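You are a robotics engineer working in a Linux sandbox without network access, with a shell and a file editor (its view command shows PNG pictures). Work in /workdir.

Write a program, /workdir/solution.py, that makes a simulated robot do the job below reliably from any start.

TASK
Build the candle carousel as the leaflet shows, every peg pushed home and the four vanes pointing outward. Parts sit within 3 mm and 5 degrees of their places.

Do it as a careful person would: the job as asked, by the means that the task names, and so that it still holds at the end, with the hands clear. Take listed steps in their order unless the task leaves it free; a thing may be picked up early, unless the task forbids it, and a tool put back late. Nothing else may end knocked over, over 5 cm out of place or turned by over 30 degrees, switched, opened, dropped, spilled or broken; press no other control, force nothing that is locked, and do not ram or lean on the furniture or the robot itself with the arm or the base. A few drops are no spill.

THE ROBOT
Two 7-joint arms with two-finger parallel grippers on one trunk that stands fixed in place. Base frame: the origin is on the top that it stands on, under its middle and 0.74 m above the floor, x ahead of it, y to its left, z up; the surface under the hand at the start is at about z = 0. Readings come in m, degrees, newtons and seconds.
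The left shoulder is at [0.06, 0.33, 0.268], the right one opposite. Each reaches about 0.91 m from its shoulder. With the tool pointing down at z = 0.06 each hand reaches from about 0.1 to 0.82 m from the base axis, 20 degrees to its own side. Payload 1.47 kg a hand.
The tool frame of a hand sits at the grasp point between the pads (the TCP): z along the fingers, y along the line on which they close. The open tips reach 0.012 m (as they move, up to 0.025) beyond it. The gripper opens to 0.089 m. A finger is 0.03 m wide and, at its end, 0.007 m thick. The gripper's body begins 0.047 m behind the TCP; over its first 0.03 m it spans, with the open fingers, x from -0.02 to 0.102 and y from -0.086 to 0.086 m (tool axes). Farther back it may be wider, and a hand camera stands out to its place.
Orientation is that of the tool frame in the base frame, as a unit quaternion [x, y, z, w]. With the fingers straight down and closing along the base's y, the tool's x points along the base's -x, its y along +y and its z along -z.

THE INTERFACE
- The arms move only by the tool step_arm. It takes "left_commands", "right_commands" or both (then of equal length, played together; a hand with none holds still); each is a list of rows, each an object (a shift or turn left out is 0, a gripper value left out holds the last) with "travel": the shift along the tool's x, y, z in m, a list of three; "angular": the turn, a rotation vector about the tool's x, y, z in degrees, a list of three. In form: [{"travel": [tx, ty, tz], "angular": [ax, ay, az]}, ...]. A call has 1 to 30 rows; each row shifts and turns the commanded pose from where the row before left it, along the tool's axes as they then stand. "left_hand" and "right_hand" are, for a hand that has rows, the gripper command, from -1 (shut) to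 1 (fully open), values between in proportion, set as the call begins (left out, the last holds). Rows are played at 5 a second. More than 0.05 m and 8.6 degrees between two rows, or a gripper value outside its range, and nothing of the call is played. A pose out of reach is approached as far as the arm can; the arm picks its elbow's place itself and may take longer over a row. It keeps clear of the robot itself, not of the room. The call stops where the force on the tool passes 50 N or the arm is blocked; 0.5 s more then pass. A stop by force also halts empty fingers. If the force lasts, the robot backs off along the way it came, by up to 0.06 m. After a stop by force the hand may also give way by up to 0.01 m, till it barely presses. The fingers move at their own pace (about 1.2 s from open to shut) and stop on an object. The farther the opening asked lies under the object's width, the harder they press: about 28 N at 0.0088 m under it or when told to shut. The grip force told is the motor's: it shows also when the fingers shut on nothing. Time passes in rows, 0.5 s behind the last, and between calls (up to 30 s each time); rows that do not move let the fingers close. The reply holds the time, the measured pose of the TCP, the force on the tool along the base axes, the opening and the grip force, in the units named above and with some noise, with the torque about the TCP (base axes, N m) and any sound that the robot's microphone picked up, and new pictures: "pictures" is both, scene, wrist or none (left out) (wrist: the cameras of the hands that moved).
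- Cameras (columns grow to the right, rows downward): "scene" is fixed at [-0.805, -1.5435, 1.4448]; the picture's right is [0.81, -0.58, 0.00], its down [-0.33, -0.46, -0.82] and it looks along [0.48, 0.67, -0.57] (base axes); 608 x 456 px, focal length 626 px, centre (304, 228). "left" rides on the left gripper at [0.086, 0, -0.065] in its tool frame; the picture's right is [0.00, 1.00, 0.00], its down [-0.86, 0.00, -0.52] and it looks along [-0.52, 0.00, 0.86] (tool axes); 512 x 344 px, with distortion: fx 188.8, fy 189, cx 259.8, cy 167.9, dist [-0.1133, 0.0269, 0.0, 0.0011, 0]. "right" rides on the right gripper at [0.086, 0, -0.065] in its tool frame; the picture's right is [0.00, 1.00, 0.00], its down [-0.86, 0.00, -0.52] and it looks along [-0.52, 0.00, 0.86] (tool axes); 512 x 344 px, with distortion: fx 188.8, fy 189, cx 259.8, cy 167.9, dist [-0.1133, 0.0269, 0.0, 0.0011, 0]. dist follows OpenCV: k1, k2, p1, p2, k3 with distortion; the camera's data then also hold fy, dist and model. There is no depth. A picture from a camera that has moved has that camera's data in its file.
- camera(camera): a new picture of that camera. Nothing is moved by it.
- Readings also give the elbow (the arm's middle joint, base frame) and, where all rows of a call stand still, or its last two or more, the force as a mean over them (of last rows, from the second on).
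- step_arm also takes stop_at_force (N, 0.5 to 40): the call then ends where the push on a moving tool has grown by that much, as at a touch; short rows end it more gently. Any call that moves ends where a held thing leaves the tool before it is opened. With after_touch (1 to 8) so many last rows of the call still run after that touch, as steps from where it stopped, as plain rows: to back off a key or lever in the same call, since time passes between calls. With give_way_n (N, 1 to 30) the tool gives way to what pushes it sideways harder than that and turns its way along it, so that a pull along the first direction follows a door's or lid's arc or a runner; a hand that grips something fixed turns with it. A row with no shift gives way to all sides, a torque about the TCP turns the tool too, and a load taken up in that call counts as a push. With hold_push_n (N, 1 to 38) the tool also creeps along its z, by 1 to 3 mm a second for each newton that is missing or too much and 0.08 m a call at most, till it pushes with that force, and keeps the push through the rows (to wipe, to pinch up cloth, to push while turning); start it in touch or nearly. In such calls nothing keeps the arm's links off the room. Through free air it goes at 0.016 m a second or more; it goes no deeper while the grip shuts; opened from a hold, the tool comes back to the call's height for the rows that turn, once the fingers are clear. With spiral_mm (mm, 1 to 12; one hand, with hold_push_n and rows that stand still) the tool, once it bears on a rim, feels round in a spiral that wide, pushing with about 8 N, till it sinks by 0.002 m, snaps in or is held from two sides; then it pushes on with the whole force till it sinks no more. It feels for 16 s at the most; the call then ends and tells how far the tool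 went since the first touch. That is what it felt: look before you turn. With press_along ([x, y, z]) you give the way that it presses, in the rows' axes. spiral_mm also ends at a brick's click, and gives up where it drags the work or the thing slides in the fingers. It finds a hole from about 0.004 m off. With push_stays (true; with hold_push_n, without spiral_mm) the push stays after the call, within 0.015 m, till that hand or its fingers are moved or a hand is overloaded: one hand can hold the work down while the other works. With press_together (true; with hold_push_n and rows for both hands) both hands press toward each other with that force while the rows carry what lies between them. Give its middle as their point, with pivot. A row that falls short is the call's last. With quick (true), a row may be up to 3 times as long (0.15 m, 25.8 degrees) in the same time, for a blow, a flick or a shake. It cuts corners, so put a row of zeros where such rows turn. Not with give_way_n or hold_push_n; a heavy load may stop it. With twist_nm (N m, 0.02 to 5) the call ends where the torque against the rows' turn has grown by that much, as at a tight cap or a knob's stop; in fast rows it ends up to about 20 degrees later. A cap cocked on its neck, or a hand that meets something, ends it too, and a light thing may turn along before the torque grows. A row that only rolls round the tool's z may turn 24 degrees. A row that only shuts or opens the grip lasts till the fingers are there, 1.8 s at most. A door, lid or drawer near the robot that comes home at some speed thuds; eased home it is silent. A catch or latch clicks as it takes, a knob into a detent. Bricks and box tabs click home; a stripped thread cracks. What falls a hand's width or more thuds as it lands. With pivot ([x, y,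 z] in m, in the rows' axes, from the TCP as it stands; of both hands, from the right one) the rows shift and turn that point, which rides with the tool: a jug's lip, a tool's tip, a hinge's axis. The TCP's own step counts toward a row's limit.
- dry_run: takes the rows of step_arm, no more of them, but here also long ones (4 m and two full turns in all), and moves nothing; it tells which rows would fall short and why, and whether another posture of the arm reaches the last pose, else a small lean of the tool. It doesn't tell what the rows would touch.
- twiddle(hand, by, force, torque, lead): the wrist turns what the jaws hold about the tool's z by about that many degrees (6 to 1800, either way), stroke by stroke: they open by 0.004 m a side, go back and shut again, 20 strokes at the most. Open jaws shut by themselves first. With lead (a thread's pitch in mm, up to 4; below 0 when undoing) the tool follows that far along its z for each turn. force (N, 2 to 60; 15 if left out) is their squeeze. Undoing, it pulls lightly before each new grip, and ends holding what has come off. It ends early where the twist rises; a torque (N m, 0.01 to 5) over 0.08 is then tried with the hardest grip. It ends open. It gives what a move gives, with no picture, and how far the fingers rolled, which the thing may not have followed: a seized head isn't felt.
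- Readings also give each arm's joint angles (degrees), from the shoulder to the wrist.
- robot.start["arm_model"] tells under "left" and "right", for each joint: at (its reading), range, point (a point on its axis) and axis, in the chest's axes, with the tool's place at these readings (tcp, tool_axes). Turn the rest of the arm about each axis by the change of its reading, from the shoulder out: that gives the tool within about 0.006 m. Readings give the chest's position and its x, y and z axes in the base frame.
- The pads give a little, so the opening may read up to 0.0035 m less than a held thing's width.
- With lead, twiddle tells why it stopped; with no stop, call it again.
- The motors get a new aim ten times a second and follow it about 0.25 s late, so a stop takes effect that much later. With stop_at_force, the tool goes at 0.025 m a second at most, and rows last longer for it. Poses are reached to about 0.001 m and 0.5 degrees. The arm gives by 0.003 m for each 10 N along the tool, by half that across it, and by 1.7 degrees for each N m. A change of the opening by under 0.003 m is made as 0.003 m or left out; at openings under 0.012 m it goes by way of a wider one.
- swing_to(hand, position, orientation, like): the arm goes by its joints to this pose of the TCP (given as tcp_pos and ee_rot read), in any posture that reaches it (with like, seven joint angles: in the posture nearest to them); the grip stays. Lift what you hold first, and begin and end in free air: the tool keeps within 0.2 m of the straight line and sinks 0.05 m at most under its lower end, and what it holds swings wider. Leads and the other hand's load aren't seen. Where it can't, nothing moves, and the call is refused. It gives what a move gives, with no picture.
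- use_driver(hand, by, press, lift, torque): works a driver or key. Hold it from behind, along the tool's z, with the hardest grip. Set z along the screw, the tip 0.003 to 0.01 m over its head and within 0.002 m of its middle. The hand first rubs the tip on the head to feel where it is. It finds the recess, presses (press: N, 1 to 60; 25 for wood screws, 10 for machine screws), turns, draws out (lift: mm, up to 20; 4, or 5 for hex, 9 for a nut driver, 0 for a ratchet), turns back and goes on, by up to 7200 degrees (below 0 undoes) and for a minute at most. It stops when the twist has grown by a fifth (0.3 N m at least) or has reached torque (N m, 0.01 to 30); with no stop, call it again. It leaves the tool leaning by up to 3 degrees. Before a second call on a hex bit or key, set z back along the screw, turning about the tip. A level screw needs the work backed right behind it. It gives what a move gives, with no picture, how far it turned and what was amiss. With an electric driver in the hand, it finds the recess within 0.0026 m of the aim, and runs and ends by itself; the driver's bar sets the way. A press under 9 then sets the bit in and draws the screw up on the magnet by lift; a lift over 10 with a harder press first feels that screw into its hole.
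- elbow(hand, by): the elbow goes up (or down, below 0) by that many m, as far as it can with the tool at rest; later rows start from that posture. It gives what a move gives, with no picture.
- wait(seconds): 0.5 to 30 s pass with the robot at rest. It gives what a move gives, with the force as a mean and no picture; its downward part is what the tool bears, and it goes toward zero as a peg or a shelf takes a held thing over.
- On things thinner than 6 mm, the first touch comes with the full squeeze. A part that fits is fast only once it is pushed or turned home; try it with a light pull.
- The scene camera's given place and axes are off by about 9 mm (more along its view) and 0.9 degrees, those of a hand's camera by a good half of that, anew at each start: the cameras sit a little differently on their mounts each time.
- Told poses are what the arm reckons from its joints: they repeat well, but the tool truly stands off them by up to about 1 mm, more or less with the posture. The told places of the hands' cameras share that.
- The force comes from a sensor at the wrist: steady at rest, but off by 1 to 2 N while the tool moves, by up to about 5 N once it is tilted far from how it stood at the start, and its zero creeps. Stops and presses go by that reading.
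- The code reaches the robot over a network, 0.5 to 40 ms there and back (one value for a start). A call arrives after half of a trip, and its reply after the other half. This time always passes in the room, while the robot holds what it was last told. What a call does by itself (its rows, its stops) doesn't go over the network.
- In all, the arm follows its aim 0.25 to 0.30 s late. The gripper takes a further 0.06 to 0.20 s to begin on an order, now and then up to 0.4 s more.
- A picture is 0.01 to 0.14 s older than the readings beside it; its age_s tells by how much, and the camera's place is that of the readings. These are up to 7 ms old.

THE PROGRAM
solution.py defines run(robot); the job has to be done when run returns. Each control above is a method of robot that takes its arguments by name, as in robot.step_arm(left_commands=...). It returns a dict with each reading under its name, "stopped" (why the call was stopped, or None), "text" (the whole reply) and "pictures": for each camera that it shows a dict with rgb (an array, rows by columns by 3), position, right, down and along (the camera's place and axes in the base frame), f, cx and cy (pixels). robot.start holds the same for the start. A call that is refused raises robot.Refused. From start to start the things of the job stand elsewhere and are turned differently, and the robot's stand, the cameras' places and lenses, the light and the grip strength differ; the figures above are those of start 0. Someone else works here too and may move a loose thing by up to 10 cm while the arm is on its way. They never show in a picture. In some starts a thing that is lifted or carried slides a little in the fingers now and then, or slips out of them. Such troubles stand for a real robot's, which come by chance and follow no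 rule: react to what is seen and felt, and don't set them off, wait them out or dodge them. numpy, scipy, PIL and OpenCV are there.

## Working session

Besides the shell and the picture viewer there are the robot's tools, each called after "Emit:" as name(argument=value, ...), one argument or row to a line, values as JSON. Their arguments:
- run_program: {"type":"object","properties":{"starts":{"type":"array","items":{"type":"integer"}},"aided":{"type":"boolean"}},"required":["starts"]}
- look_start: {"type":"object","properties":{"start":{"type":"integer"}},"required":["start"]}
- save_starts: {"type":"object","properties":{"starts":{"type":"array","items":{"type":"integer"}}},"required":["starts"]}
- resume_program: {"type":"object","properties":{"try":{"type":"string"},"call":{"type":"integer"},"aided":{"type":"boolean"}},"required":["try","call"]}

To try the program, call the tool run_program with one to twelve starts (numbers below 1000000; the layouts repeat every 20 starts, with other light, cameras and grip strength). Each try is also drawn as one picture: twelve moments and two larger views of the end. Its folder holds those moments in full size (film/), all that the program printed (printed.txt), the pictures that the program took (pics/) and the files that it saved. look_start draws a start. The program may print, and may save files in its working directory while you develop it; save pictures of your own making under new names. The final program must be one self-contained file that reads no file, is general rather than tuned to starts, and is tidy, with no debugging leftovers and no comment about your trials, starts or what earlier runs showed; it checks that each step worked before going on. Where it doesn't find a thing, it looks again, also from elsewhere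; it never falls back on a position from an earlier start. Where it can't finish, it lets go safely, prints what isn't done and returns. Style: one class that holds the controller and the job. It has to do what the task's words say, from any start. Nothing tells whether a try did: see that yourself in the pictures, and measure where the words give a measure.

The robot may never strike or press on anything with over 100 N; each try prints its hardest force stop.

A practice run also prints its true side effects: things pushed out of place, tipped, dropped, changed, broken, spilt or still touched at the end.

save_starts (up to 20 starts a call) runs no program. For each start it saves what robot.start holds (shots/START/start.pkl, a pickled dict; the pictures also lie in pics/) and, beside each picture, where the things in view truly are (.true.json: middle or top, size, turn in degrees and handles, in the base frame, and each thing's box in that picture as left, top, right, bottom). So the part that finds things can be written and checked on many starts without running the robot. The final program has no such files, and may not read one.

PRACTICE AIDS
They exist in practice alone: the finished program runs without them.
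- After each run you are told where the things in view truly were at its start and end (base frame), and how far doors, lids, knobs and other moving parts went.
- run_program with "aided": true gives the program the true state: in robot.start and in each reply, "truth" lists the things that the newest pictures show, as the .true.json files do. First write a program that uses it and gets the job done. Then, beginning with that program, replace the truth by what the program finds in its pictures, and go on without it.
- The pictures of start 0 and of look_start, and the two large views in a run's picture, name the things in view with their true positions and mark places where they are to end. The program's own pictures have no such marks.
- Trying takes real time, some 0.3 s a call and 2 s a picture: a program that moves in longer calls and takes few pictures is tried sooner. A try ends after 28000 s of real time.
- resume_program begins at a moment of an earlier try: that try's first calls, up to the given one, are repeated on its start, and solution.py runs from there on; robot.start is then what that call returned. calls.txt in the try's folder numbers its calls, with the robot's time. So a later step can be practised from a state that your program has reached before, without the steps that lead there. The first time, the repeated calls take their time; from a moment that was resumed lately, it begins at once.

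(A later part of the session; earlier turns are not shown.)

```bash
cd /workdir && cat src/a_head.py src/b_model.py src/c_parts.py
```

```text
"""Builds the candle carousel with the two hand cameras and the wrist force sensors.

Every part is a small model of convex solids.  A model is found in the pictures by colour and
then fitted to their edges; the same fit calibrates the cameras and measures how a part sits
in the fingers.  Lengths are in millimetres, angles in degrees, poses are 4 x 4 matrices.
"""
import contextlib
import functools
import heapq
import itertools
from types import SimpleNamespace as Record

import cv2
import numpy as np
from scipy import ndimage
from scipy.spatial import ConvexHull
from scipy.spatial.transform import Rotation


# ------------------------------------------------------------------ poses

X, Y, Z = np.eye(3)


def shift(x=0.0, y=0.0, z=0.0):
    pose = np.eye(4)
    pose[:3, 3] = x, y, z
    return pose


def turn(axis, degrees):
    """Rotation about 'x', 'y', 'z' or about a unit vector."""
    if isinstance(axis, str):
        axis = np.eye(3)["xyz".index(axis)]
    pose = np.eye(4)
    pose[:3, :3] = cv2.Rodrigues(np.radians(degrees) * np.asarray(axis, float))[0]
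    return pose


def turns(axis, *angles):
    return [turn(axis, angle) for angle in angles]


def from_twist(twist):
    """Pose from a shift and a rotation vector."""
    pose = turn(twist[3:], 1.0)
    pose[:3, 3] = twist[:3]
    return pose


def to_twist(pose):
    return np.r_[pose[:3, 3], Rotation.from_matrix(pose[:3, :3]).as_rotvec(degrees=True)]


def inverse(pose):
    result = np.eye(4)
    result[:3, :3] = pose[:3, :3].T
    result[:3, 3] = -pose[:3, :3].T @ pose[:3, 3]
    return result


def rigid(pose):
    """The nearest pose whose axes are square to each other."""
    left, _, right = np.linalg.svd(pose[:3, :3])
    result = shift(*pose[:3, 3])
    result[:3, :3] = left @ right
    return result


def apart(a, b):
    """Distance and angle between two poses."""
    return np.linalg.norm(to_twist(inverse(a) @ b).reshape(2, 3), axis=1)


def carry(pose, points):
    return np.asarray(points, float) @ pose[:3, :3].T + pose[:3, 3]


def unit(vectors):
    return vectors / np.maximum(np.linalg.norm(vectors, axis=-1, keepdims=True), 1e-9)


def heading(vector):
    return np.degrees(np.arctan2(vector[1], vector[0]))


def wrap(angle, period=360.0):
    return (angle + period / 2) % period - period / 2


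def footprint(pose):
    """A pose's place and heading on the table."""
    return shift(*pose[:2, 3]) @ turn("z", heading(pose[:3, 0]))


def lean(pose):
    """Angle between a pose's z axis and the vertical."""
    return np.degrees(np.arccos(np.clip(pose[2, 2], -1, 1)))


# ------------------------------------------------------------------ models

UNKNOWN, TABLE, FELT, WOOD, BROWN, GREEN, RED, BRASS, WAX, HOLE, STEEL, HAND = range(12)
SPACING = 1.5


def turned(profile, stuff, at=(0, 0)):
    """Cones about an upright axis through the (radius, height) pairs of a profile."""
    return [Record(cone=(*at, z0, z1, r0, r1), stuff=stuff)
            for (r0, z0), (r1, z1) in zip(profile, profile[1:]) if z1 > z0]


def disc(radius, low, high, stuff, at=(0, 0)):
    return turned([(radius, low), (radius, high)], stuff, at)


def block(xs, ys, zs, stuff):
    return [Record(corners=np.array(list(itertools.product(xs, ys, zs)), float), stuff=stuff)]


def round_hole(radius, z, at=(0, 0)):
    return disc(radius, z - 0.03, z + 0.03, HOLE, at)


def square_hole(half, z, at):
    return block((at[0] - half, at[0] + half), (at[1] - half, at[1] + half), (z - 0.03, z + 0.03), HOLE)


def faces_and_edges(corners):
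    hull = ConvexHull(corners)
    edges = {tuple(sorted(np.delete(face, k)))
             for i, face in enumerate(hull.simplices) for k, j in enumerate(hull.neighbors[i])
             if hull.equations[i, :3] @ hull.equations[j, :3] < 0.9999}
    return np.unique(hull.equations.round(6), axis=0), sorted(edges)


def model(*groups):
    """Joins solids into a model with samples along all lines that can show as edges."""
    solids = [solid for group in groups for solid in group]
    cones = [solid for solid in solids if hasattr(solid, "cone")]
    flats = [solid for solid in solids if hasattr(solid, "corners")]
    points, tangents, flanks, planes, balls, rims = [], [], [], [], [], set()

    def stations(length):
        count = max(1, round(length / SPACING))
        return (np.arange(count) + 0.5) / count

    for solid in cones:
        x, y, z0, z1, r0, r1 = solid.cone
        balls.append([x, y, (z0 + z1) / 2, np.hypot(max(r0, r1), (z1 - z0) / 2)])
        thin = int(z1 - z0 < 0.1)
        for radius, z in ((r0, z0), (r1, z1))[thin:]:
            if radius > 1 and (x, y, radius, z) not in rims:
                rims.add((x, y, radius, z))
                angle = 2 * np.pi * stations(2 * np.pi * radius)
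                cos, sin = np.cos(angle), np.sin(angle)
                points.append(np.c_[x + radius * cos, y + radius * sin, z + 0 * cos])
                tangents.append(np.c_[-sin, cos, 0 * cos])
        if not thin:
            flanks += [(x, y, z0 + s * (z1 - z0), r0 + s * (r1 - r0), (r1 - r0) / (z1 - z0))
                       for s in stations(z1 - z0)]
    for solid in flats:
        faces, edges = faces_and_edges(solid.corners)
        planes.append(faces)
        middle = solid.corners.mean(0)
        balls.append([*middle, np.linalg.norm(solid.corners - middle, axis=1).max()])
        for a, b in (solid.corners[list(edge)] for edge in edges):
            if np.linalg.norm(b - a) > 1:
                along = stations(np.linalg.norm(b - a))[:, None]
                points.append(a + along * (b - a))
                tangents.append(unit(b - a) + 0 * along)
    points = np.vstack(points)
    middle = (points.min(0) + points.max(0)) / 2
    return Record(cones=[solid.cone for solid in cones], planes=planes, balls=np.array(balls),
                  stuff=[solid.stuff for solid in cones + flats], points=points,
                  tangents=np.vstack(tangents), flanks=np.array(flanks).reshape(-1, 5), middle=middle,
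                  half=points.max(0) - middle, radius=np.linalg.norm(points - middle, axis=1).max() + 2)


def hit_cone(cone, eye, rays):
    """Depths at which rays enter a cone, and the normals there."""
    x, y, z0, z1, r0, r1 = cone
    slope = (r1 - r0) / (z1 - z0)
    ex, ey, radius = eye[0] - x, eye[1] - y, r0 + slope * (eye[2] - z0)
    a = rays[:, 0] ** 2 + rays[:, 1] ** 2 - (slope * rays[:, 2]) ** 2
    b = ex * rays[:, 0] + ey * rays[:, 1] - slope * radius * rays[:, 2]
    with np.errstate(all="ignore"):
        side = (-b - np.sqrt(b * b - a * (ex * ex + ey * ey - radius * radius))) / a
        height = eye[2] + side * rays[:, 2]
        side = np.where((height >= z0) & (height <= z1) & (side > 0), side, np.inf)
        down = rays[:, 2] < 0
        cap = (np.where(down, z1, z0) - eye[2]) / rays[:, 2]
        on_cap = np.hypot(ex + cap * rays[:, 0], ey + cap * rays[:, 1]) <= np.where(down, r1, r0)
        cap = np.where(on_cap & (cap > 0), cap, np.inf)
    depth = np.minimum(side, cap)
    reach = np.where(np.isfinite(depth), depth, 0)[:, None]
    normal = unit(np.c_[unit([ex, ey] + reach * rays[:, :2]), np.full(len(rays), -slope)])
    normal[cap < side] = np.outer(np.where(down, 1, -1), [0, 0, 1])[cap < side]
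    return depth, normal


def hit_planes(planes, eye, rays):
    """Depths at which rays enter a convex solid with flat faces, and the normals there."""
    rate = rays @ planes[:, :3].T
    rate[np.abs(rate) < 1e-12] = 1e-12
    depth = -(planes[:, :3] @ eye + planes[:, 3]) / rate
    entry = np.where(rate < 0, depth, -np.inf)
    near, far = entry.max(1), np.where(rate > 0, depth, np.inf).min(1)
    return np.where((near <= far) & (near > 0), near, np.inf), planes[entry.argmax(1), :3]


def cast(placed, rays):
    """What rays from a camera meet first; placed holds (model, pose in the camera's frame)."""
    hit = Record(depth=np.full(len(rays), np.inf), owner=np.full(len(rays), -1),
                 stuff=np.full(len(rays), UNKNOWN), normal=np.zeros((len(rays), 3)))

    def through(ball, radius, directions):
        return np.flatnonzero(directions @ ball > np.sqrt(ball @ ball - radius ** 2)
                              if ball @ ball > radius ** 2 else np.ones(len(directions), bool))

    for owner, (shape, pose) in enumerate(placed):
        close = through(carry(pose, shape.middle), shape.radius, rays)
        if not len(close):
            continue
        eye, local = inverse(pose)[:3, 3], rays[close] @ pose[:3, :3]
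        for k, solid in enumerate(shape.cones + shape.planes):
            some = through(shape.balls[k, :3] - eye, shape.balls[k, 3], local)
            if len(some):
                depth, normal = (hit_cone if k < len(shape.cones) else hit_planes)(solid, eye, local[some])
                first = depth < hit.depth[close[some]]
                index = close[some[first]]
                hit.depth[index], hit.owner[index], hit.stuff[index] = depth[first], owner, shape.stuff[k]
                hit.normal[index] = normal[first] @ pose[:3, :3].T
    return hit


def outline(shape, eye):
    """Edge samples of a model with the outlines that its cones show to an eye."""
    x, y, z, radius, slope = shape.flanks.T
    away = np.hypot(eye[0] - x, eye[1] - y)
    cos = (radius + slope * (eye[2] - z)) / np.maximum(away, 1e-6)
    seen = np.abs(cos) < 1
    points, tangents = [shape.points], [shape.tangents]
    for side in (-1, 1):
        angle = np.arctan2(eye[1] - y, eye[0] - x) + side * np.arccos(np.clip(cos, -1, 1))
        points.append(np.c_[x + radius * np.cos(angle), y + radius * np.sin(angle), z][seen])
        tangents.append(unit(np.c_[slope * np.cos(angle), slope * np.sin(angle), 1 + 0 * z])[seen])
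    return np.vstack(points), np.vstack(tangents)




def clearance(shape, pose, points, limit=30.0):
    """Distances, up to a limit, from points to a model; below zero inside it.  Holes count as filled."""
    local = carry(inverse(pose), points)
    result = np.full(len(local), limit)
    close = np.flatnonzero((np.abs(local - shape.middle) < shape.half + limit).all(1))
    if len(close):
        local = local[close]
        gaps = [result[close]] + [(local @ faces[:, :3].T + faces[:, 3]).max(1) for faces in shape.planes]
        if shape.cones:
            x, y, z0, z1, r0, r1 = np.array(shape.cones).T[..., None]
            z = local[:, 2]
            aside = np.hypot(local[:, 0] - x, local[:, 1] - y) - r0 - (r1 - r0) * np.clip((z - z0) / (z1 - z0), 0, 1)
            beyond = np.maximum(z0 - z, z - z1)
            gaps.append(np.where((aside > 0) & (beyond > 0), np.hypot(aside, beyond), np.maximum(aside, beyond)).min(0))
        result[close] = np.min(gaps, axis=0)
    return result


def skin(shape, eyes, count):
    """Points of a model's surface as seen from several eyes, with their normals and stuffs."""
    random, found = np.random.default_rng(0), []
    for eye in eyes:
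        aims = random.uniform(shape.points.min(0), shape.points.max(0), (4 * count, 3))
        rays = unit(aims - eye)
        hit = cast([(shape, shift(*-eye))], rays)
        met = hit.owner == 0
        found.append(np.c_[eye + hit.depth[met, None] * rays[met], hit.normal[met], hit.stuff[met]])
    found = random.permutation(np.vstack(found))[:count]
    return found[:, :3], found[:, 3:6], found[:, 6].astype(int)
# ------------------------------------------------------------------ the kit

SOCKETS = [(-50, 0), (50, 0)]
CUPS = [(x, y) for x in (-43.8, 43.8) for y in (-52.1, 52.1)]
VANE_RACK = [(-75 + 60 * k, -185.1) for k in range(4)]
CANDLE_RACK = [(-60, 140 + 45 * k) for k in range(4)]
PILLAR_RACK = [(25, 215), (25, 270)]
SPINDLE_RACK = (30, 140)
FELT_LEVEL, BASE_LEVEL = 12.0, 16.0

BOARD = model(
    block((-150, 150), (-330, 330), (0, 11.95), WOOD), block((-142.5, 142.5), (-322.5, 322.5), (11.9, 12), FELT),
    block((-95.2, 125.3), (-209.2, -171.2), (12, 27.5), WOOD), *[square_hole(3.5, 27.5, at) for at in VANE_RACK],
    block((-75.1, -45.1), (120.2, 295.3), (12, 24), WOOD), *[round_hole(7.3, 24, at) for at in CANDLE_RACK],
    block((10, 40), (195.3, 290.3), (12, 27), WOOD), *[round_hole(4.3, 27, at) for at in PILLAR_RACK],
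    disc(20, 12, 27.2, WOOD, SPINDLE_RACK), round_hole(2.8, 27.2, SPINDLE_RACK))
BASE = model(
    turned([(86, 2.5), (86, 10), (82, 16.1)], BROWN), disc(9, 16.1, 28, BRASS), round_hole(2.7, 28),
    *[disc(12, 16.1, 31, GREEN, at) + round_hole(4.1, 31, at) for at in SOCKETS],
    *[turned([(13.8, 16.1), (13.8, 19.7), (10.1, 19.7), (10.1, 30.6)], BRASS, at) + round_hole(7.1, 30.6, at)
      for at in CUPS])
SPINDLE = model(
    turned([(1.2, 0), (2, 1.5), (2, 16)], STEEL), disc(29, 16, 21, WOOD),
    turned([(3.9, 21), (3.9, 154.8), (2.3, 154.8), (2.3, 178.5), (1.2, 180)], BRASS),
    *[turned([(7.7, 26), (0.5, 60.3)], GREEN, carry(turn("z", angle), (19, 0, 0))[:2]) for angle in (30, 150, 270)])
PILLAR_HALF = [(2.8, 0), (3.9, 1.5), (3.9, 14), (8, 14), (8, 25.3), (5.6, 29.5), (7.7, 33), (5.8, 37), (7.5, 55)]
PILLAR = model(turned(PILLAR_HALF + [(7.9, 69)] + [(r, 138 - z) for r, z in PILLAR_HALF[::-1]], WOOD))
YOKE = model(block((-64, 64), (-12, 12), (0, 16), GREEN),
             *[round_hole(4.2, z, (x, 0)) for x in (-50, 0, 50) for z in (0, 16)])
CANDLE = model(turned([(6.1, 0), (7.15, 1.1), (7.15, 66.7), (0.8, 75)], WAX))
HUB = model(disc(28.5, 0, 20, RED), round_hole(2.4, 0), round_hole(2.4, 20),
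            *[square_hole(3.5, 20, at) for at in ((18, 0), (0, 18), (-18, 0), (0, -18))])
BLADE_HALF = [(29, 8.0), (79.5, 22.6), (85.1, 20.9), (89.5, 9.7), (91.5, 0)]
BLADE_FRAME = shift(z=5.7) @ turn("x", 27)
BLADE = carry(BLADE_FRAME, [(x, side * y, z) for x, y in BLADE_HALF for side in (-1, 1) for z in (-0.7, 0.7)])
VANE = model(block((-5.9, 29), (-6, 6), (0, 11.4), WOOD), block((-3.4, 3.4), (-3.4, 3.4), (-14, 0), WOOD),
             [Record(corners=np.unique(BLADE, axis=0), stuff=WOOD)])


# ------------------------------------------------------------------ the robot and its surroundings

DOWN = np.diag([-1.0, 1.0, -1.0, 1.0])
MOUNT = shift(86, 0, -65) @ turn("y", -31.13) @ turn("z", 90)
MOUNT_SPREAD = (5, 5, 12, 0.7, 0.7, 0.7)
ARM_SPREAD = (0.5, 0.5, 0.5, 0.1, 0.1, 0.1)
WIDE_OPEN = 89.0

# Boxes round a finger (from its tip) and round the rest of the hand, each with the pitch of its test points.
FINGER_BOXES = [((-15.5, 15.5), (0, 8), (-18, 0), 3), ((-15.5, 15.5), (0, 14), (-48, -18), 5),
                ((-19, 19), (3, 25), (-62, -36), 8), ((-19, 19), (15, 42), (-80, -46), 8)]
BODY_BOXES = [((-25, 25), (-52, 52), (-64, -47), 9), ((-38, 38), (-54, 54), (-150, -64), 13),
              ((70, 104), (-15, 15), (-90, -47), 9), ((35, 95), (-15, 15), (-125, -75), 15),
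              ((-55, -35), (-18, 18), (-120, -85), 15), ((-48, 48), (-48, 48), (-290, -150), 24)]
FINGER = model(*[block(*box[:3], HAND) for box in FINGER_BOXES])
BODY = model(*[block(*box[:3], HAND) for box in BODY_BOXES])
PALM = model(block((-38, 38), (-60, 60), (-120, -47), HAND))


def leaning(xs, ys, low, top, slope):
    """A block whose top is shifted along x."""
    return [Record(stuff=UNKNOWN, corners=np.array(
        [(x + slope * (z - low), y, z) for x, y, z in itertools.product(xs, ys, (low, top))], float))]


# The table, the mast and the arms' feet; and, in the board's frame, the room left for what stands behind it.
STAND = model(block((-150, 900), (-700, 700), (-40, 0), UNKNOWN), disc(55, 0, 75, UNKNOWN),
              block((-120, 75), (-32, 32), (70, 118), UNKNOWN), leaning((-25, 25), (-25, 25), 110, 800, -0.24),
              disc(66, 0, 300, UNKNOWN, (60, 330)), disc(66, 0, 300, UNKNOWN, (60, -330)))
BEYOND = model(leaning((155, 400), (-450, 80), 0, 275, 0.36), leaning((180, 400), (80, 400), 0, 110, 0.36))


def finger_reach(opening):
    """How far the fingertips stand beyond the TCP."""
    return 25.0 - 13.0 * (max(opening, 0) / WIDE_OPEN) ** 2.3


def finger_poses(opening):
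    tip = shift(0, opening / 2, finger_reach(opening))
    return [tip, turn("z", 180) @ tip]


def hand_solids(opening, body=PALM):
    return [(FINGER, pose) for pose in finger_poses(opening)] + [(body, np.eye(4))]


def shell(boxes):
    """Grids of points on the faces of boxes."""
    points = []
    for *sides, pitch in boxes:
        grid = np.array(list(itertools.product(*[np.linspace(a, b, int(np.ceil((b - a) / pitch)) + 1) for a, b in sides])))
        points.append(grid[(grid[..., None] == np.array(sides)).any((1, 2))])
    return np.vstack(points)


TIP_POINTS, LINK_POINTS = shell(FINGER_BOXES[:2]), shell(FINGER_BOXES[2:])
# The wrist joint stands out from the hand's axis, to whichever side the arm chooses.
WRIST_POINTS = [carry(turn("z", angle), (radius, 0, z)) for angle in range(0, 360, 15)
                for radius, z in ((72, -200), (100, -207), (122, -247), (100, -287))]
BODY_POINTS = np.vstack([shell(BODY_BOXES), WRIST_POINTS])


@functools.lru_cache
def hand_points(opening):
    """Test points on the fingertips, and on the rest of the hand."""
    poses = finger_poses(opening)
    return (np.vstack([carry(pose, TIP_POINTS) for pose in poses]),
            np.vstack([carry(pose, LINK_POINTS) for pose in poses] + [BODY_POINTS]))


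@functools.lru_cache
def hand_corners(opening):
    points = np.vstack(hand_points(opening))
    return points[ConvexHull(points).vertices]


# ------------------------------------------------------------------ kinds of part

def about(height, poses):
    """Turns about a point on the z axis."""
    return [shift(z=height) @ pose @ shift(z=-height) for pose in poses]


def resting(shape, attitude):
    """A model in an attitude with its middle over the origin and its foot on z = 0."""
    x, y, _ = carry(attitude, shape.middle)
    return shift(-x, -y, -carry(attitude, shape.points)[:, 2].min()) @ attitude


def grips(site, closing, width, cost=0.0, depths=(4,), final=(1, -1), handovers=1, skews=(0,)):
    """Grasps of a site from all sides.  The site lies a depth up the pads, at their middle or near a corner.

    A grasp from above with the hand one of the final ways round can set the part into its seat;
    the other grasps are some handovers away from that.  Fingers that come askew right the part as they close.
    """
    closing, found = np.asarray(closing, float), []
    first = unit(np.cross(closing, np.cross(X if abs(closing[2]) > 0.99 else -Z, closing)))
    places = [(depth, 0) for depth in depths] + [(depths[-1], -10), (depths[-1], 10)]
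    for angle, flip, (rank, (depth, aside)), skew in itertools.product(range(0, 360, 15), (1, -1), enumerate(places), skews):
        frame, back = shift(*site), shift(-aside, 0, depth - finger_reach(width))
        along = carry(turn(closing, angle), first)
        frame[:3, :3] = np.c_[np.cross(flip * closing, along), flip * closing, along]
        found.append(Record(pose=frame @ turn("x", skew) @ back, hold=frame @ back, skew=skew, width=width, site=np.array(site),
                            cost=cost + 1.5 * min(rank, 2) + 0.7 * abs(skew),
                            handovers=0 if flip in final and along[2] < -0.2 else handovers))
    return found


def make_kind(name, shape, stuff, attitudes, twins=(), count=1, grasps=(), seats=(), racks=(), folds=1, reversible=False,
              entry=14, hover=12, aside=0, play=(0.3, 0.3, 0.3, 1, 1, 1), cell=3, yaw_step=15, levels=(0, 6, 12, 20, 28),
              spread=(8, 8, 5, 10, 10, 15)):
    """What is known of a kind of part.

    attitudes: how it can lie; twins: turns that leave it looking much the same; folds, reversible: its symmetry;
    entry: how far over its seat it begins to engage; hover, aside: where the camera sees it and its seat;
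    play: how it can move when seated; the rest steers the search for it.
    """
    rests = [resting(shape, attitude) for attitude in attitudes]
    ceiling = min(max(carry(rest, shape.points)[:, 2].max() for rest in rests) + levels[-1] + 2 * cell, 150)
    symmetries = [spin @ flip for spin in turns("z", *np.arange(folds) * 360 / folds)
                  for flip in about(shape.middle[2], turns("x", 0, 180))[:1 + reversible]]
    return Record(name=name, model=shape, stuff=stuff, rests=rests, twins=list(twins),
                  count=count, grasps=grasps, seats=seats, racks=racks, folds=folds, reversible=reversible,
                  symmetries=np.array(symmetries), entry=entry, hover=hover, aside=aside, play=play, cell=cell,
                  yaw_step=yaw_step, levels=levels, spread=spread, ceiling=ceiling,
                  near=np.array(spread) * (0.5, 0.5, 0.16, 0.2, 0.2, 0.33))


ROUND = 24
KINDS = {kind.name: kind for kind in (
    make_kind("board", BOARD, FELT, turns("y", 0), cell=6, yaw_step=3, levels=(0,), spread=(20, 20, 0.01, 0.01, 0.01, 5)),
    make_kind("base", BASE, BROWN, turns("y", 0), turns("z", -8, 8), cell=4, yaw_step=5, levels=(14.5,),
              spread=(20, 20, 1, 0.5, 0.5, 10)),
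    make_kind("spindle", SPINDLE, GREEN, turns("y", 0, 99.6), turns("z", 30, 60, 90), folds=ROUND, entry=12,
              grasps=grips((0, 0, 143), Y, 7.8, depths=(9, 4)) + grips((0, 0, 95), Y, 7.8, 3, depths=(9, 4)),
              seats=[shift(z=16)], racks=[shift(*SPINDLE_RACK, FELT_LEVEL) @ turn("z", -90)], play=(0.4, 0.4, 0.3, 4, 4, 20)),
    make_kind("pillar", PILLAR, WOOD, turns("y", 0, 78, 90), count=2, folds=ROUND, reversible=True, yaw_step=10,
              grasps=grips((0, 0, 108), Y, 16, depths=(15, 4)) + grips((0, 0, 69), Y, 16, 4),
              seats=[shift(*at, 17) for at in SOCKETS], racks=[shift(*at, FELT_LEVEL + 1) for at in PILLAR_RACK]),
    make_kind("yoke", YOKE, GREEN, turns("y", 0, 12, 90) + turns("x", 90), about(8, turns("x", 45, 90)), folds=2, reversible=True,
              yaw_step=10, entry=55, aside=30, seats=[shift(z=141)],
              grasps=grips((0, 0, 8), Y, 24) + grips((44, 0, 8), Y, 24, final=()) + grips((44, 0, 8), Z, 16, final=())),
    make_kind("candle", CANDLE, WAX, turns("y", 0, 75, 90, 105), about(37.5, turns("x", 180)), count=4, folds=ROUND, entry=15,
              grasps=grips((0, 0, 56), Y, 14, depths=(8, 4)) + grips((0, 0, 14), Y, 14, final=()),
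              seats=[shift(*at, 16) for at in CUPS], racks=[shift(*at, FELT_LEVEL) for at in CANDLE_RACK]),
    make_kind("hub", HUB, RED, turns("y", 0, 90), about(10, turns("z", 15, 30, 45, 60, 75) + turns("x", 180)), folds=4, entry=25,
              hover=38, seats=[shift(z=171) @ turn("z", 45)], play=(4, 4, 0.5, 1, 1, 10),
              grasps=[grasp for spin in turns("z", 0, 22.5, 45, 67.5) for grasp in grips((0, 0, 10), spin[:3, 1], 57, depths=(5,))
                      + grips(17 * spin[:3, 0] + 10 * Z, Z, 20, depths=(8,), final=())]),
    make_kind("vane", VANE, WOOD, [pitch @ roll for pitch in turns("y", -12, 0, 12) for roll in turns("x", *range(0, 360, 30))],
              about(5.7, turns("x", *range(30, 360, 30))), count=4, entry=14, spread=(8, 8, 5, 20, 20, 15), play=(0.4, 0.4, 0.6, 3, 3, 3),
              seats=[spin @ shift(18, 0, 20) for spin in turns("z", 0, 90, 180, 270)],
              racks=[shift(*at, 28.7) @ turn("z", -90) @ turn("y", 4) for at in VANE_RACK],
              grasps=grips((10, 0, 5.6), Y, 12, depths=(3.5, 1), final=(1,), handovers=2, skews=(0, -14, 14))
              + grips((20, 0, 5.6), Z, 11.2, depths=(3, 0), final=(), handovers=2)
              + grips(carry(BLADE_FRAME, (70.5, -11, 0)), BLADE_FRAME[:3, 2], 1.6, final=())
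              + grips(carry(BLADE_FRAME, (70.5, 11, 0)), BLADE_FRAME[:3, 2], 1.6, final=())
              + grips((0, 0, -8), X, 6.6, 2, final=()) + grips((0, 0, -8), Y, 6.6, 2, final=())))}
ORDER = ("spindle", "pillar", "yoke", "candle", "hub", "vane")
```

```bash
cd /workdir && cat src/d_see.py src/e_find.py
```

```text
# ------------------------------------------------------------------ pictures

# Tint, warmth and lightness from log RGB, and their mean and spread for each stuff.
SHADE = np.array([[1.0, -1.5, 0.5], [0.045, 1.045, -0.955], [1 / 3, 1 / 3, 1 / 3]])
COLOURS = {TABLE: ((0.00, -0.01, -0.33), (0.02, 0.03, 0.22)), FELT: ((-0.10, -0.17, -1.0), (0.025, 0.035, 0.22)),
           WOOD: ((0.03, 0.18, -0.68), (0.03, 0.06, 0.3)), BROWN: ((0.27, 0.10, -1.2), (0.05, 0.1, 0.25)),
           GREEN: ((-0.58, 0.17, -1.3), (0.15, 0.08, 0.35)), RED: ((0.78, -0.10, -1.1), (0.18, 0.07, 0.35)),
           BRASS: ((-0.03, 0.60, -1.3), (0.12, 0.22, 0.45)), WAX: ((-0.015, 0.05, -0.48), (0.02, 0.025, 0.25)),
           HAND: ((0.0, -0.2, -1.9), (0.07, 0.1, 0.3))}


def likeness(shades, widen=1.0):
    """For each shade, how likely it is to belong to each stuff."""
    odds = np.zeros((HAND + 1, len(shades)), np.float32)
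    for stuff, (mean, spread) in COLOURS.items():
        distance = (shades - np.float32(mean)) ** 2 @ np.float32(spread) ** -2 / widen ** 2
        odds[stuff] = (1 + distance / 12) ** -8 / np.prod(spread) / widen ** 3
    odds /= odds.sum(0) + 3.0
    odds[[UNKNOWN, HOLE, STEEL, HAND]] = 1
    return odds


def shades_of(colours):
    return np.float32(np.log(colours + 0.06) @ SHADE.T)


def make_view(rgb, lens, tool, camera, opening):
    """A picture with the likeness of every pixel.  The colour cast is taken from the felt and the table.

    Paint may be whitened by glare, and what lies in the shadow between the fingers may be lighter than it looks.
    """
    image = np.float32(rgb) / 255
    colours = cv2.GaussianBlur(image, (0, 0), 0.7).reshape(-1, 3)
    some, tinge = shades_of(colours[::37]), np.zeros(3, np.float32)
    for widen in (3, 3, 2, 2, 1.5, 1.5, 1, 1):
        odds = likeness(some - tinge, widen)
        tinge = sum(odds[k] @ (some - np.float32(COLOURS[k][0])) for k in (FELT, TABLE)) / (odds[[FELT, TABLE]].sum() + 20)
    odds = likeness(shades_of(colours) - tinge)
    balanced = (colours + 0.06) / np.exp(np.linalg.solve(SHADE, tinge * (1, 1, 0))) - 0.06
    bright = np.flatnonzero(balanced.min(1) > 0.2)
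    for share in (0.55, 0.8, 0.93):
        bare = likeness(shades_of(balanced[bright] - share * balanced[bright].min(1, keepdims=True)), 1.3)
        for paint in (RED, GREEN):
            odds[paint, bright] = np.maximum(odds[paint, bright], bare[paint])
    if opening < 65:
        rays = pixel_rays(lens, image.shape[:2]).reshape(-1, 3) @ camera.mount[:3, :3].T
        _, y, z = (camera.mount[:3, 3] - rays * camera.mount[0, 3] / np.minimum(rays[:, :1], -1e-3)).T
        shadow = np.flatnonzero((np.abs(y) < opening / 2 + 3) & (z < finger_reach(opening) + 6))
        for gain in (1.7, 3, 5):
            odds[:, shadow] = np.maximum(odds[:, shadow], likeness(shades_of(gain * colours[shadow]) - tinge))
    return Record(image=image, looks=np.uint8(255 * odds).reshape(-1, *image.shape[:2]), lens=lens, tool=tool,
                  slack=np.eye(4), camera=camera, opening=opening)


def colour_at(view, stuff, pixels):
    height, width = view.image.shape[:2]
    column, row = (np.clip(pixels[..., k] + 0.5, 0, size - 1).astype(int) for k, size in enumerate((width, height)))
    return view.looks[stuff, row, column] / np.float32(255)


def project(view, points):
    """Pixels of points in the camera's frame; far outside the picture for those out of view."""
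    fx, fy, cx, cy, k1, k2, p1, p2, k3 = view.lens
    depth = np.maximum(points[..., 2], 1e-3)
    a, b = np.clip(points[..., 0] / depth, -4, 4), np.clip(points[..., 1] / depth, -4, 4)
    r = a * a + b * b
    gain = 1 + r * (k1 + r * (k2 + r * k3))
    pixels = np.stack([fx * (a * gain + 2 * p1 * a * b + p2 * (r + 2 * a * a)) + cx,
                       fy * (b * gain + p1 * (r + 2 * b * b) + 2 * p2 * a * b) + cy], -1)
    pixels[points[..., 2] < 5] = -1e4
    return pixels


@functools.lru_cache
def pixel_rays(lens, size):
    fx, fy, cx, cy, *bend = lens
    grid = np.float32(np.mgrid[:size[0], :size[1]][::-1].reshape(2, -1).T)
    flat = cv2.undistortPoints(grid[:, None], np.array([[fx, 0, cx], [0, fy, cy], [0, 0, 1]]), np.array(bend))[:, 0]
    return unit(np.c_[flat, np.ones(len(flat))]).reshape(*size, 3)


def within(view, pixels, border=2):
    height, width = view.image.shape[:2]
    return ((pixels > border) & (pixels < [width - 1 - border, height - 1 - border])).all(-1)


def sample(image, pixels, how=cv2.INTER_LINEAR):
    """Values of an image at an array of pixels."""
    flat = pixels.reshape(-1, 2).astype(np.float32)
    padded = np.resize(flat, (len(flat) // 1024 + 1, 1024, 2))
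    values = cv2.remap(image, padded, None, how, borderMode=cv2.BORDER_REPLICATE)
    return values.reshape(-1, *image.shape[2:])[:len(flat)].reshape(*pixels.shape[:-1], *image.shape[2:])


def camera_pose(view):
    return view.tool @ view.slack @ view.camera.mount


def in_camera(view, thing):
    """Pose of a thing in a view's camera frame; a held thing's pose is kept in the tool's frame."""
    return inverse(view.camera.mount if thing.held else camera_pose(view)) @ thing.pose


def staged(view, things):
    return [(thing.model, in_camera(view, thing)) for thing in things] + \
           [(shape, inverse(view.camera.mount) @ pose) for shape, pose in hand_solids(view.opening)]


def visible_edges(view, things, owner, most=900):
    """Edge samples of things[owner] that a view shows, with the stuff on their two sides."""
    placed = staged(view, things)
    shape, pose = placed[owner]
    local, tangents = outline(shape, inverse(pose)[:3, 3])
    points, tangents = carry(pose, local), tangents @ pose[:3, :3].T
    pixels = project(view, points)
    pitch = np.linalg.norm(project(view, points + SPACING * tangents) - pixels, axis=1)
    keep = np.flatnonzero(within(view, pixels, 4) & (pitch > 0.2))
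    keep = keep[cast(placed, unit(points[keep])).depth > np.linalg.norm(points[keep], axis=1) - 0.5]
    points, tangents = points[keep], tangents[keep]
    reach = np.linalg.norm(points, axis=1)
    across = unit(np.cross(tangents, points)) * (points[:, 2:] ** 2 / reach[:, None] / view.lens[0])
    a, b, wide_a, wide_b = (cast(placed, unit(points + k * across)) for k in (-0.4, 0.4, -2.0, 2.0))
    step = np.abs(np.minimum(a.depth, 1e4) - np.minimum(b.depth, 1e4)) > 6
    crease = (a.normal * b.normal).sum(1) < 0.6
    good = ((a.owner == owner) | (b.owner == owner)) & ((a.stuff != b.stuff) | step | crease)
    for side in (wide_a, wide_b):
        good &= (side.stuff != HAND) | (side.depth > reach + 3)
    good &= (a.stuff == wide_a.stuff) & (b.stuff == wide_b.stuff)
    weight = np.minimum(pitch[keep] / 2, 1) * np.where(a.stuff != b.stuff, 1, np.where(step, 0.4, 0.2))
    good = np.flatnonzero(good)
    stride = len(good) // most + 1
    good = good[::stride]
    return Record(points=local[keep[good]], tangents=tangents[good] @ pose[:3, :3],
                  across=across[good] @ pose[:3, :3], weight=np.minimum(weight[good] * stride, 1),
                  sides=np.c_[a.stuff, b.stuff][good], own=np.c_[a.owner, b.owner][good] == owner)


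def edge_frames(view, pose, edges):
    """Pixels and picture normals of edge samples at a pose."""
    points = carry(pose, edges.points)
    pixels = project(view, points)
    along = unit(project(view, points + 0.1 * edges.tangents @ pose[:3, :3].T) - pixels)
    normals = np.c_[-along[:, 1], along[:, 0]]
    across = project(view, points + edges.across @ pose[:3, :3].T) - pixels
    return pixels, normals * np.sign((normals * across).sum(1))[:, None]


def find_edges(view, pixels, normals, edges, reach):
    """Offset along each normal to the best step between the expected colours, and its quality."""
    offsets = np.arange(-np.ceil(reach) - 2, np.ceil(reach) + 2.1, 0.5)
    line = pixels[:, None] + offsets[:, None] * normals[:, None]
    along = np.c_[-normals[:, 1], normals[:, 0]][:, None]
    profile = sum(sample(view.image, line + k * along, cv2.INTER_CUBIC) for k in (-0.8, 0, 0.8)) / 3
    change = profile[:, 4:-2] - profile[:, 2:-4]
    grey = change.mean(2)
    strength = np.sqrt(grey ** 2 + 4 * ((change - grey[..., None]) ** 2).mean(2))
    before, here, after = strength[:, :-2], strength[:, 1:-1], strength[:, 2:]
    offsets = offsets[4:-4]
    contrast = here / (profile[:, 4:-4].mean(2) + 0.15)
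    quality = ((here >= before) & (here > after)) * contrast ** 2 / (contrast ** 2 + 0.05 ** 2)
    first, second = (colour_at(view, edges.sides[:, k, None], line) for k in (0, 1))
    doubt = np.where(edges.own, 0.85, 0.4)
    match = (1 - doubt[:, :1] * (1 - first[:, :-8])) * (1 - doubt[:, 1:] * (1 - second[:, 8:]))
    swapped = np.maximum(first[:, 8:] - first[:, :-8], 0) + np.maximum(second[:, :-8] - second[:, 8:], 0)
    quality *= np.sqrt(match) * np.maximum(1 - swapped, 0.05)
    rank = quality * contrast ** 0.3 * np.exp(-(offsets / reach) ** 2)
    best = np.arange(len(pixels)), rank.argmax(1)
    bend = np.minimum(before[best] - 2 * here[best] + after[best], -1e-9)
    return offsets[best[1]] + 0.25 * np.clip((before[best] - after[best]) / bend, -1, 1), quality[best]


def make_thing(kind, pose, held=False):
    return Record(kind=kind, model=kind.model, pose=pose, held=held, home=False)


def free(thing, spread, pivot=None, prior=None, riders=(), axes=np.eye(4)):
    """Lets a fit move a thing, and its riders with it, by about spread along and about the outer axes."""
    prior = thing.pose if prior is None else prior
    pivot = carry(prior, thing.model.middle) if pivot is None else pivot
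    return Record(holder=thing, key="pose", prior=prior, spread=spread, frame=inverse(prior) @ shift(*pivot) @ axes,
                  riders=riders)


def free_mount(camera):
    return Record(holder=camera, key="mount", prior=MOUNT, spread=MOUNT_SPREAD, frame=np.eye(4), riders=())


def free_view(view):
    return Record(holder=view, key="slack", prior=np.eye(4), spread=ARM_SPREAD, frame=np.eye(4), riders=())


def fit(views, things, slots, reaches=(4, 2.5, 1.5)):
    """Moves what the slots set free till the things' edges lie on those of the pictures.

    Each free thing gets a score: the share of its visible edges that was found.
    """
    column = {id(mover): k for k, slot in enumerate(slots) for mover in (slot.holder, *slot.riders)}
    stiffness = np.concatenate([np.asarray(slot.spread, float) ** -2 for slot in slots])
    owners = [k for k, thing in enumerate(things) if id(thing) in column]
    for reach in reaches:
        pairs = [(view, things[k], visible_edges(view, things, k)) for view in views for k in owners]
        pairs = [pair for pair in pairs if len(pair[2].points) > 3]
        for _ in range(2):
            marks = []
            for view, thing, edges in pairs:
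                pixels, normals = edge_frames(view, in_camera(view, thing), edges)
                offset, quality = find_edges(view, pixels, normals, edges, reach)
                marks.append((pixels + offset[:, None] * normals, normals, quality))
            for softness in (reach / 2, reach / 3):
                hessian = np.diag(stiffness)
                pull = -stiffness * np.concatenate([to_twist(
                    inverse(slot.prior @ slot.frame) @ getattr(slot.holder, slot.key) @ slot.frame) for slot in slots])
                tally = {id(things[k]): np.zeros(2) for k in owners}
                for (view, thing, edges), (targets, normals, quality) in zip(pairs, marks):
                    slot = slots[column[id(thing)]]
                    points = carry(in_camera(view, thing), edges.points)
                    pixels = project(view, points + 0.01 * np.eye(4, 3, -1)[:, None])
                    error = ((targets - pixels[0]) * normals).sum(1)
                    slope = ((pixels[1:] - pixels[0]) * normals).sum(2).T / 0.01
                    frames = [(thing, in_camera(view, slot.holder) @ slot.frame, 1), (view.camera, np.eye(4), -1)]
                    frames += [] if thing.held else [(view, inverse(view.camera.mount), -1)]
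                    frames = [frame for frame in frames if id(frame[0]) in column]
                    jacobian = np.hstack([sign * np.c_[slope @ frame[:3, :3], np.radians(
                        np.cross(points - frame[:3, 3], slope) @ frame[:3, :3])] for _, frame, sign in frames])
                    index = np.concatenate([6 * column[id(frame[0])] + np.arange(6) for frame in frames])
                    weight = edges.weight * quality / (1 + (error / softness) ** 2) ** 2
                    hessian[np.ix_(index, index)] += jacobian.T @ (jacobian * weight[:, None])
                    pull[index] += jacobian.T @ (weight * error)
                    tally[id(thing)] += edges.weight @ (quality / (1 + (error / 0.9) ** 4)), edges.weight.sum()
                for slot, twist in zip(slots, np.linalg.solve(hessian, pull).reshape(-1, 6)):
                    frame = getattr(slot.holder, slot.key) @ slot.frame
                    for mover in (slot.holder, *slot.riders):
                        setattr(mover, slot.key, rigid(frame @ from_twist(twist) @ inverse(frame) @ getattr(mover, slot.key)))
    for k in owners:
        found, things[k].shown = tally[id(things[k])]
        things[k].score = found / max(things[k].shown, 10)


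# ------------------------------------------------------------------ searching

def gather(views, known, stuffs, low, high, cell):
    """For a grid of places, how well the views agree that each stuff is there (from -1 to 1).

    A view has no say where a known thing hides the place or shows the same stuff behind it.
    """
    grid = np.stack(np.meshgrid(*[np.arange(a, b, cell, np.float32) for a, b in zip(low, high)], indexing="ij"), -1)
    places = grid.reshape(-1, 3)
    votes, voters = np.zeros((2, len(stuffs), len(places)), np.float32)
    for view in views:
        rays = pixel_rays(view.lens, view.image.shape[:2])[::2, ::2]
        hit = cast(staged(view, known), rays.reshape(-1, 3))
        depth = ndimage.minimum_filter(hit.depth.reshape(rays.shape[:2]), 3)
        alike = [ndimage.maximum_filter(hit.stuff.reshape(rays.shape[:2]) == stuff, 3) for stuff in stuffs]
        pose = np.float32(inverse(camera_pose(view)))
        points = places @ pose[:3, :3].T + pose[:3, 3]
        pixels = project(view, points)
        seen = np.flatnonzero(within(view, pixels))
        column, row = (pixels[seen] / 2 + 0.5).astype(int).T
        distance = np.linalg.norm(points[seen], axis=1)
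        say = (distance < depth[row, column] + 4) * np.minimum(250 / distance, 1.5)
        for k, stuff in enumerate(stuffs):
            vote = 2 * colour_at(view, stuff, pixels[seen]) - 1
            weight = say * ~(alike[k][row, column] & (vote > -0.6))
            votes[k, seen] += weight * vote
            voters[k, seen] += weight
    return (votes / (voters + 0.7)).reshape(-1, *grid.shape[:3])


def probes(kind, rest):
    """Points on a resting part and just outside it, with their stuffs and signed weights."""
    shape = kind.model
    eyes = carry(inverse(rest), [carry(turn("z", 60 * k), (shape.radius + 150, 0, 400)) for k in range(6)])
    points, normals, stuffs = skin(shape, eyes, int(40 + shape.radius))
    outer = points + 5 * normals
    clear = clearance(shape, np.eye(4), outer) > 4
    return (carry(rest, np.vstack([points - normals, outer[clear]])), np.r_[stuffs, stuffs[clear]],
            np.float32([1 / len(points)] * len(points) + [-0.5 / clear.sum()] * clear.sum()))


def guesses(views, known, kind, centre, span):
    """Rough poses of a kind of part near a place, in a list for each promising spot, the best first."""
    cell, margin = kind.cell, kind.model.radius + 3 * kind.cell
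    stuffs = sorted(set(kind.model.stuff) - {STEEL})
    low = np.r_[np.asarray(centre[:2]) - span - margin, 0]
    high = np.r_[np.asarray(centre[:2]) + span + margin, kind.ceiling]
    evidence = np.pad(gather(views, known, stuffs, low, high, cell), ((0, 0), (0, 0), (0, 0), (0, 1)))
    promise = ndimage.uniform_filter(evidence[stuffs.index(kind.stuff)].max(2).clip(0) ** 2, int(0.4 * margin / cell))
    border = int(margin / cell)
    seeds = 2 * np.argwhere(promise[border:-border:2, border:-border:2] > 0.04) + border
    seeds = seeds[np.argsort(-promise[tuple(seeds.T)])[:600]]
    if not len(seeds):
        return []
    strides = np.array(evidence.strides) // evidence.itemsize
    yaws, levels = np.arange(0, 360, kind.yaw_step), np.array(kind.levels)
    scores = np.zeros((len(kind.rests), len(yaws), len(seeds), len(levels)))
    for rest, table in zip(kind.rests, scores):
        points, stuff, weight = probes(kind, rest)
        layer = np.searchsorted(stuffs, stuff).clip(0, len(stuffs) - 1) * strides[0]
        up = np.rint((points[:, 2] + levels[:, None]) / cell).astype(int).clip(0, evidence.shape[3] - 1)
        for k, yaw in enumerate(yaws):
            across = np.rint(carry(turn("z", yaw), points)[:, :2] / cell).astype(int) @ strides[1:3]
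            table[k] = evidence.ravel()[(seeds @ strides[1:3])[:, None, None] + (layer + across + up)] @ weight
    spots, least = [], max(0.55 * scores.max(), 0.05)
    while scores.max() > least and len(spots) < 5:
        near = np.flatnonzero(np.linalg.norm(seeds - seeds[scores.max((0, 1, 3)).argmax()], axis=1) * cell < 0.5 * margin)
        local, poses = scores[:, :, near], []
        while local.max() > least and len(poses) < 60:
            rest, yaw, seed, level = np.unravel_index(local.argmax(), local.shape)
            poses.append(shift(*(low[:2] + cell * seeds[near[seed]]), levels[level]) @ turn("z", yaws[yaw]) @ kind.rests[rest])
            local[rest, np.abs(wrap(yaws - yaws[yaw])) < 100] = 0
        scores[:, :, near] = 0
        spots.append(poses)
    return spots


def weigh(views, known, thing):
    """Notes how well a thing's colours match, and gives the pixels that it explains, less those it contradicts."""
    gain = right = total = 0
    for view in views:
        pixels = project(view, carry(in_camera(view, thing), thing.model.points))
        pixels = pixels[within(view, pixels)].astype(int)
        if len(pixels):
            (left, top), (last, bottom) = pixels.min(0), pixels.max(0)
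            step = 1 + int(np.sqrt((last - left) * (bottom - top)) / 110)
            window = np.s_[top:bottom + 2:step, left:last + 2:step]
            rays = pixel_rays(view.lens, view.image.shape[:2])[window]
            size, rays = rays.shape[:2], rays.reshape(-1, 3)
            own = cast([(thing.model, in_camera(view, thing))], rays)
            covered = np.flatnonzero(own.owner == 0)
            behind = cast(staged(view, known), rays[covered])
            shows = own.depth[covered] < behind.depth
            stuff = own.stuff[covered][shows]
            match = view.looks[(slice(None), *window)].reshape(HAND + 1, -1)[stuff, covered[shows]] / 255
            gain += ((2 * match - 1) * (behind.stuff[shows] != stuff)).sum() * step ** 2
            inner = ndimage.binary_erosion((own.owner == 0).reshape(size)).ravel()[covered[shows]] + 0.15
            right, total = right + match @ inner, total + inner.sum()
    thing.colour = right / max(total, 15)
    return gain


def best_views(views, known, thing, count):
    """The views that show most of a thing."""
    shown = [visible_edges(view, [thing] + known, 0).weight.sum() for view in views]
    return [views[k] for k in np.argsort(shown)[::-1][:count] if shown[k] > 5]


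def try_pose(views, known, kind, pose, reaches=(6, 4, 2.5, 1.5), spread=None, pivot=None):
    thing = make_thing(kind, pose)
    fit(views, known + [thing], [free(thing, kind.spread if spread is None else spread, pivot)], reaches)
    thing.merit = (2 * thing.score - 1) * thing.shown + weigh(views, known, thing) / 4
    return thing


def convincing(thing):
    return bool(thing) and thing.score > 0.42 and thing.colour > 0.55 and thing.shown > (5 if thing.held else 12)


def likeliest(things):
    return max(things, key=lambda thing: thing.merit, default=None)


def among_twins(views, known, thing):
    """The best of a fitted thing and the poses in which it would look much the same."""
    return likeliest([try_pose(views, known, thing.kind, thing.pose @ twin, (4, 2.5, 1.5))
                      for twin in [np.eye(4)] + thing.kind.twins])


def search(views, known, kind, centre, span):
    """The best match for one more part of a kind near a place, or None."""
    tried = []
    for poses in guesses(views, known, kind, centre, span):
        some = best_views(views, known, make_thing(kind, poses[0]), 4)
        poses.sort(key=lambda pose: -weigh(some, known, make_thing(kind, pose)))
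        tried += [try_pose(some, known, kind, pose) for pose in poses[:3]]
    best = likeliest(tried)
    return best and among_twins(best_views(views, known, best, 4), known, best)
```

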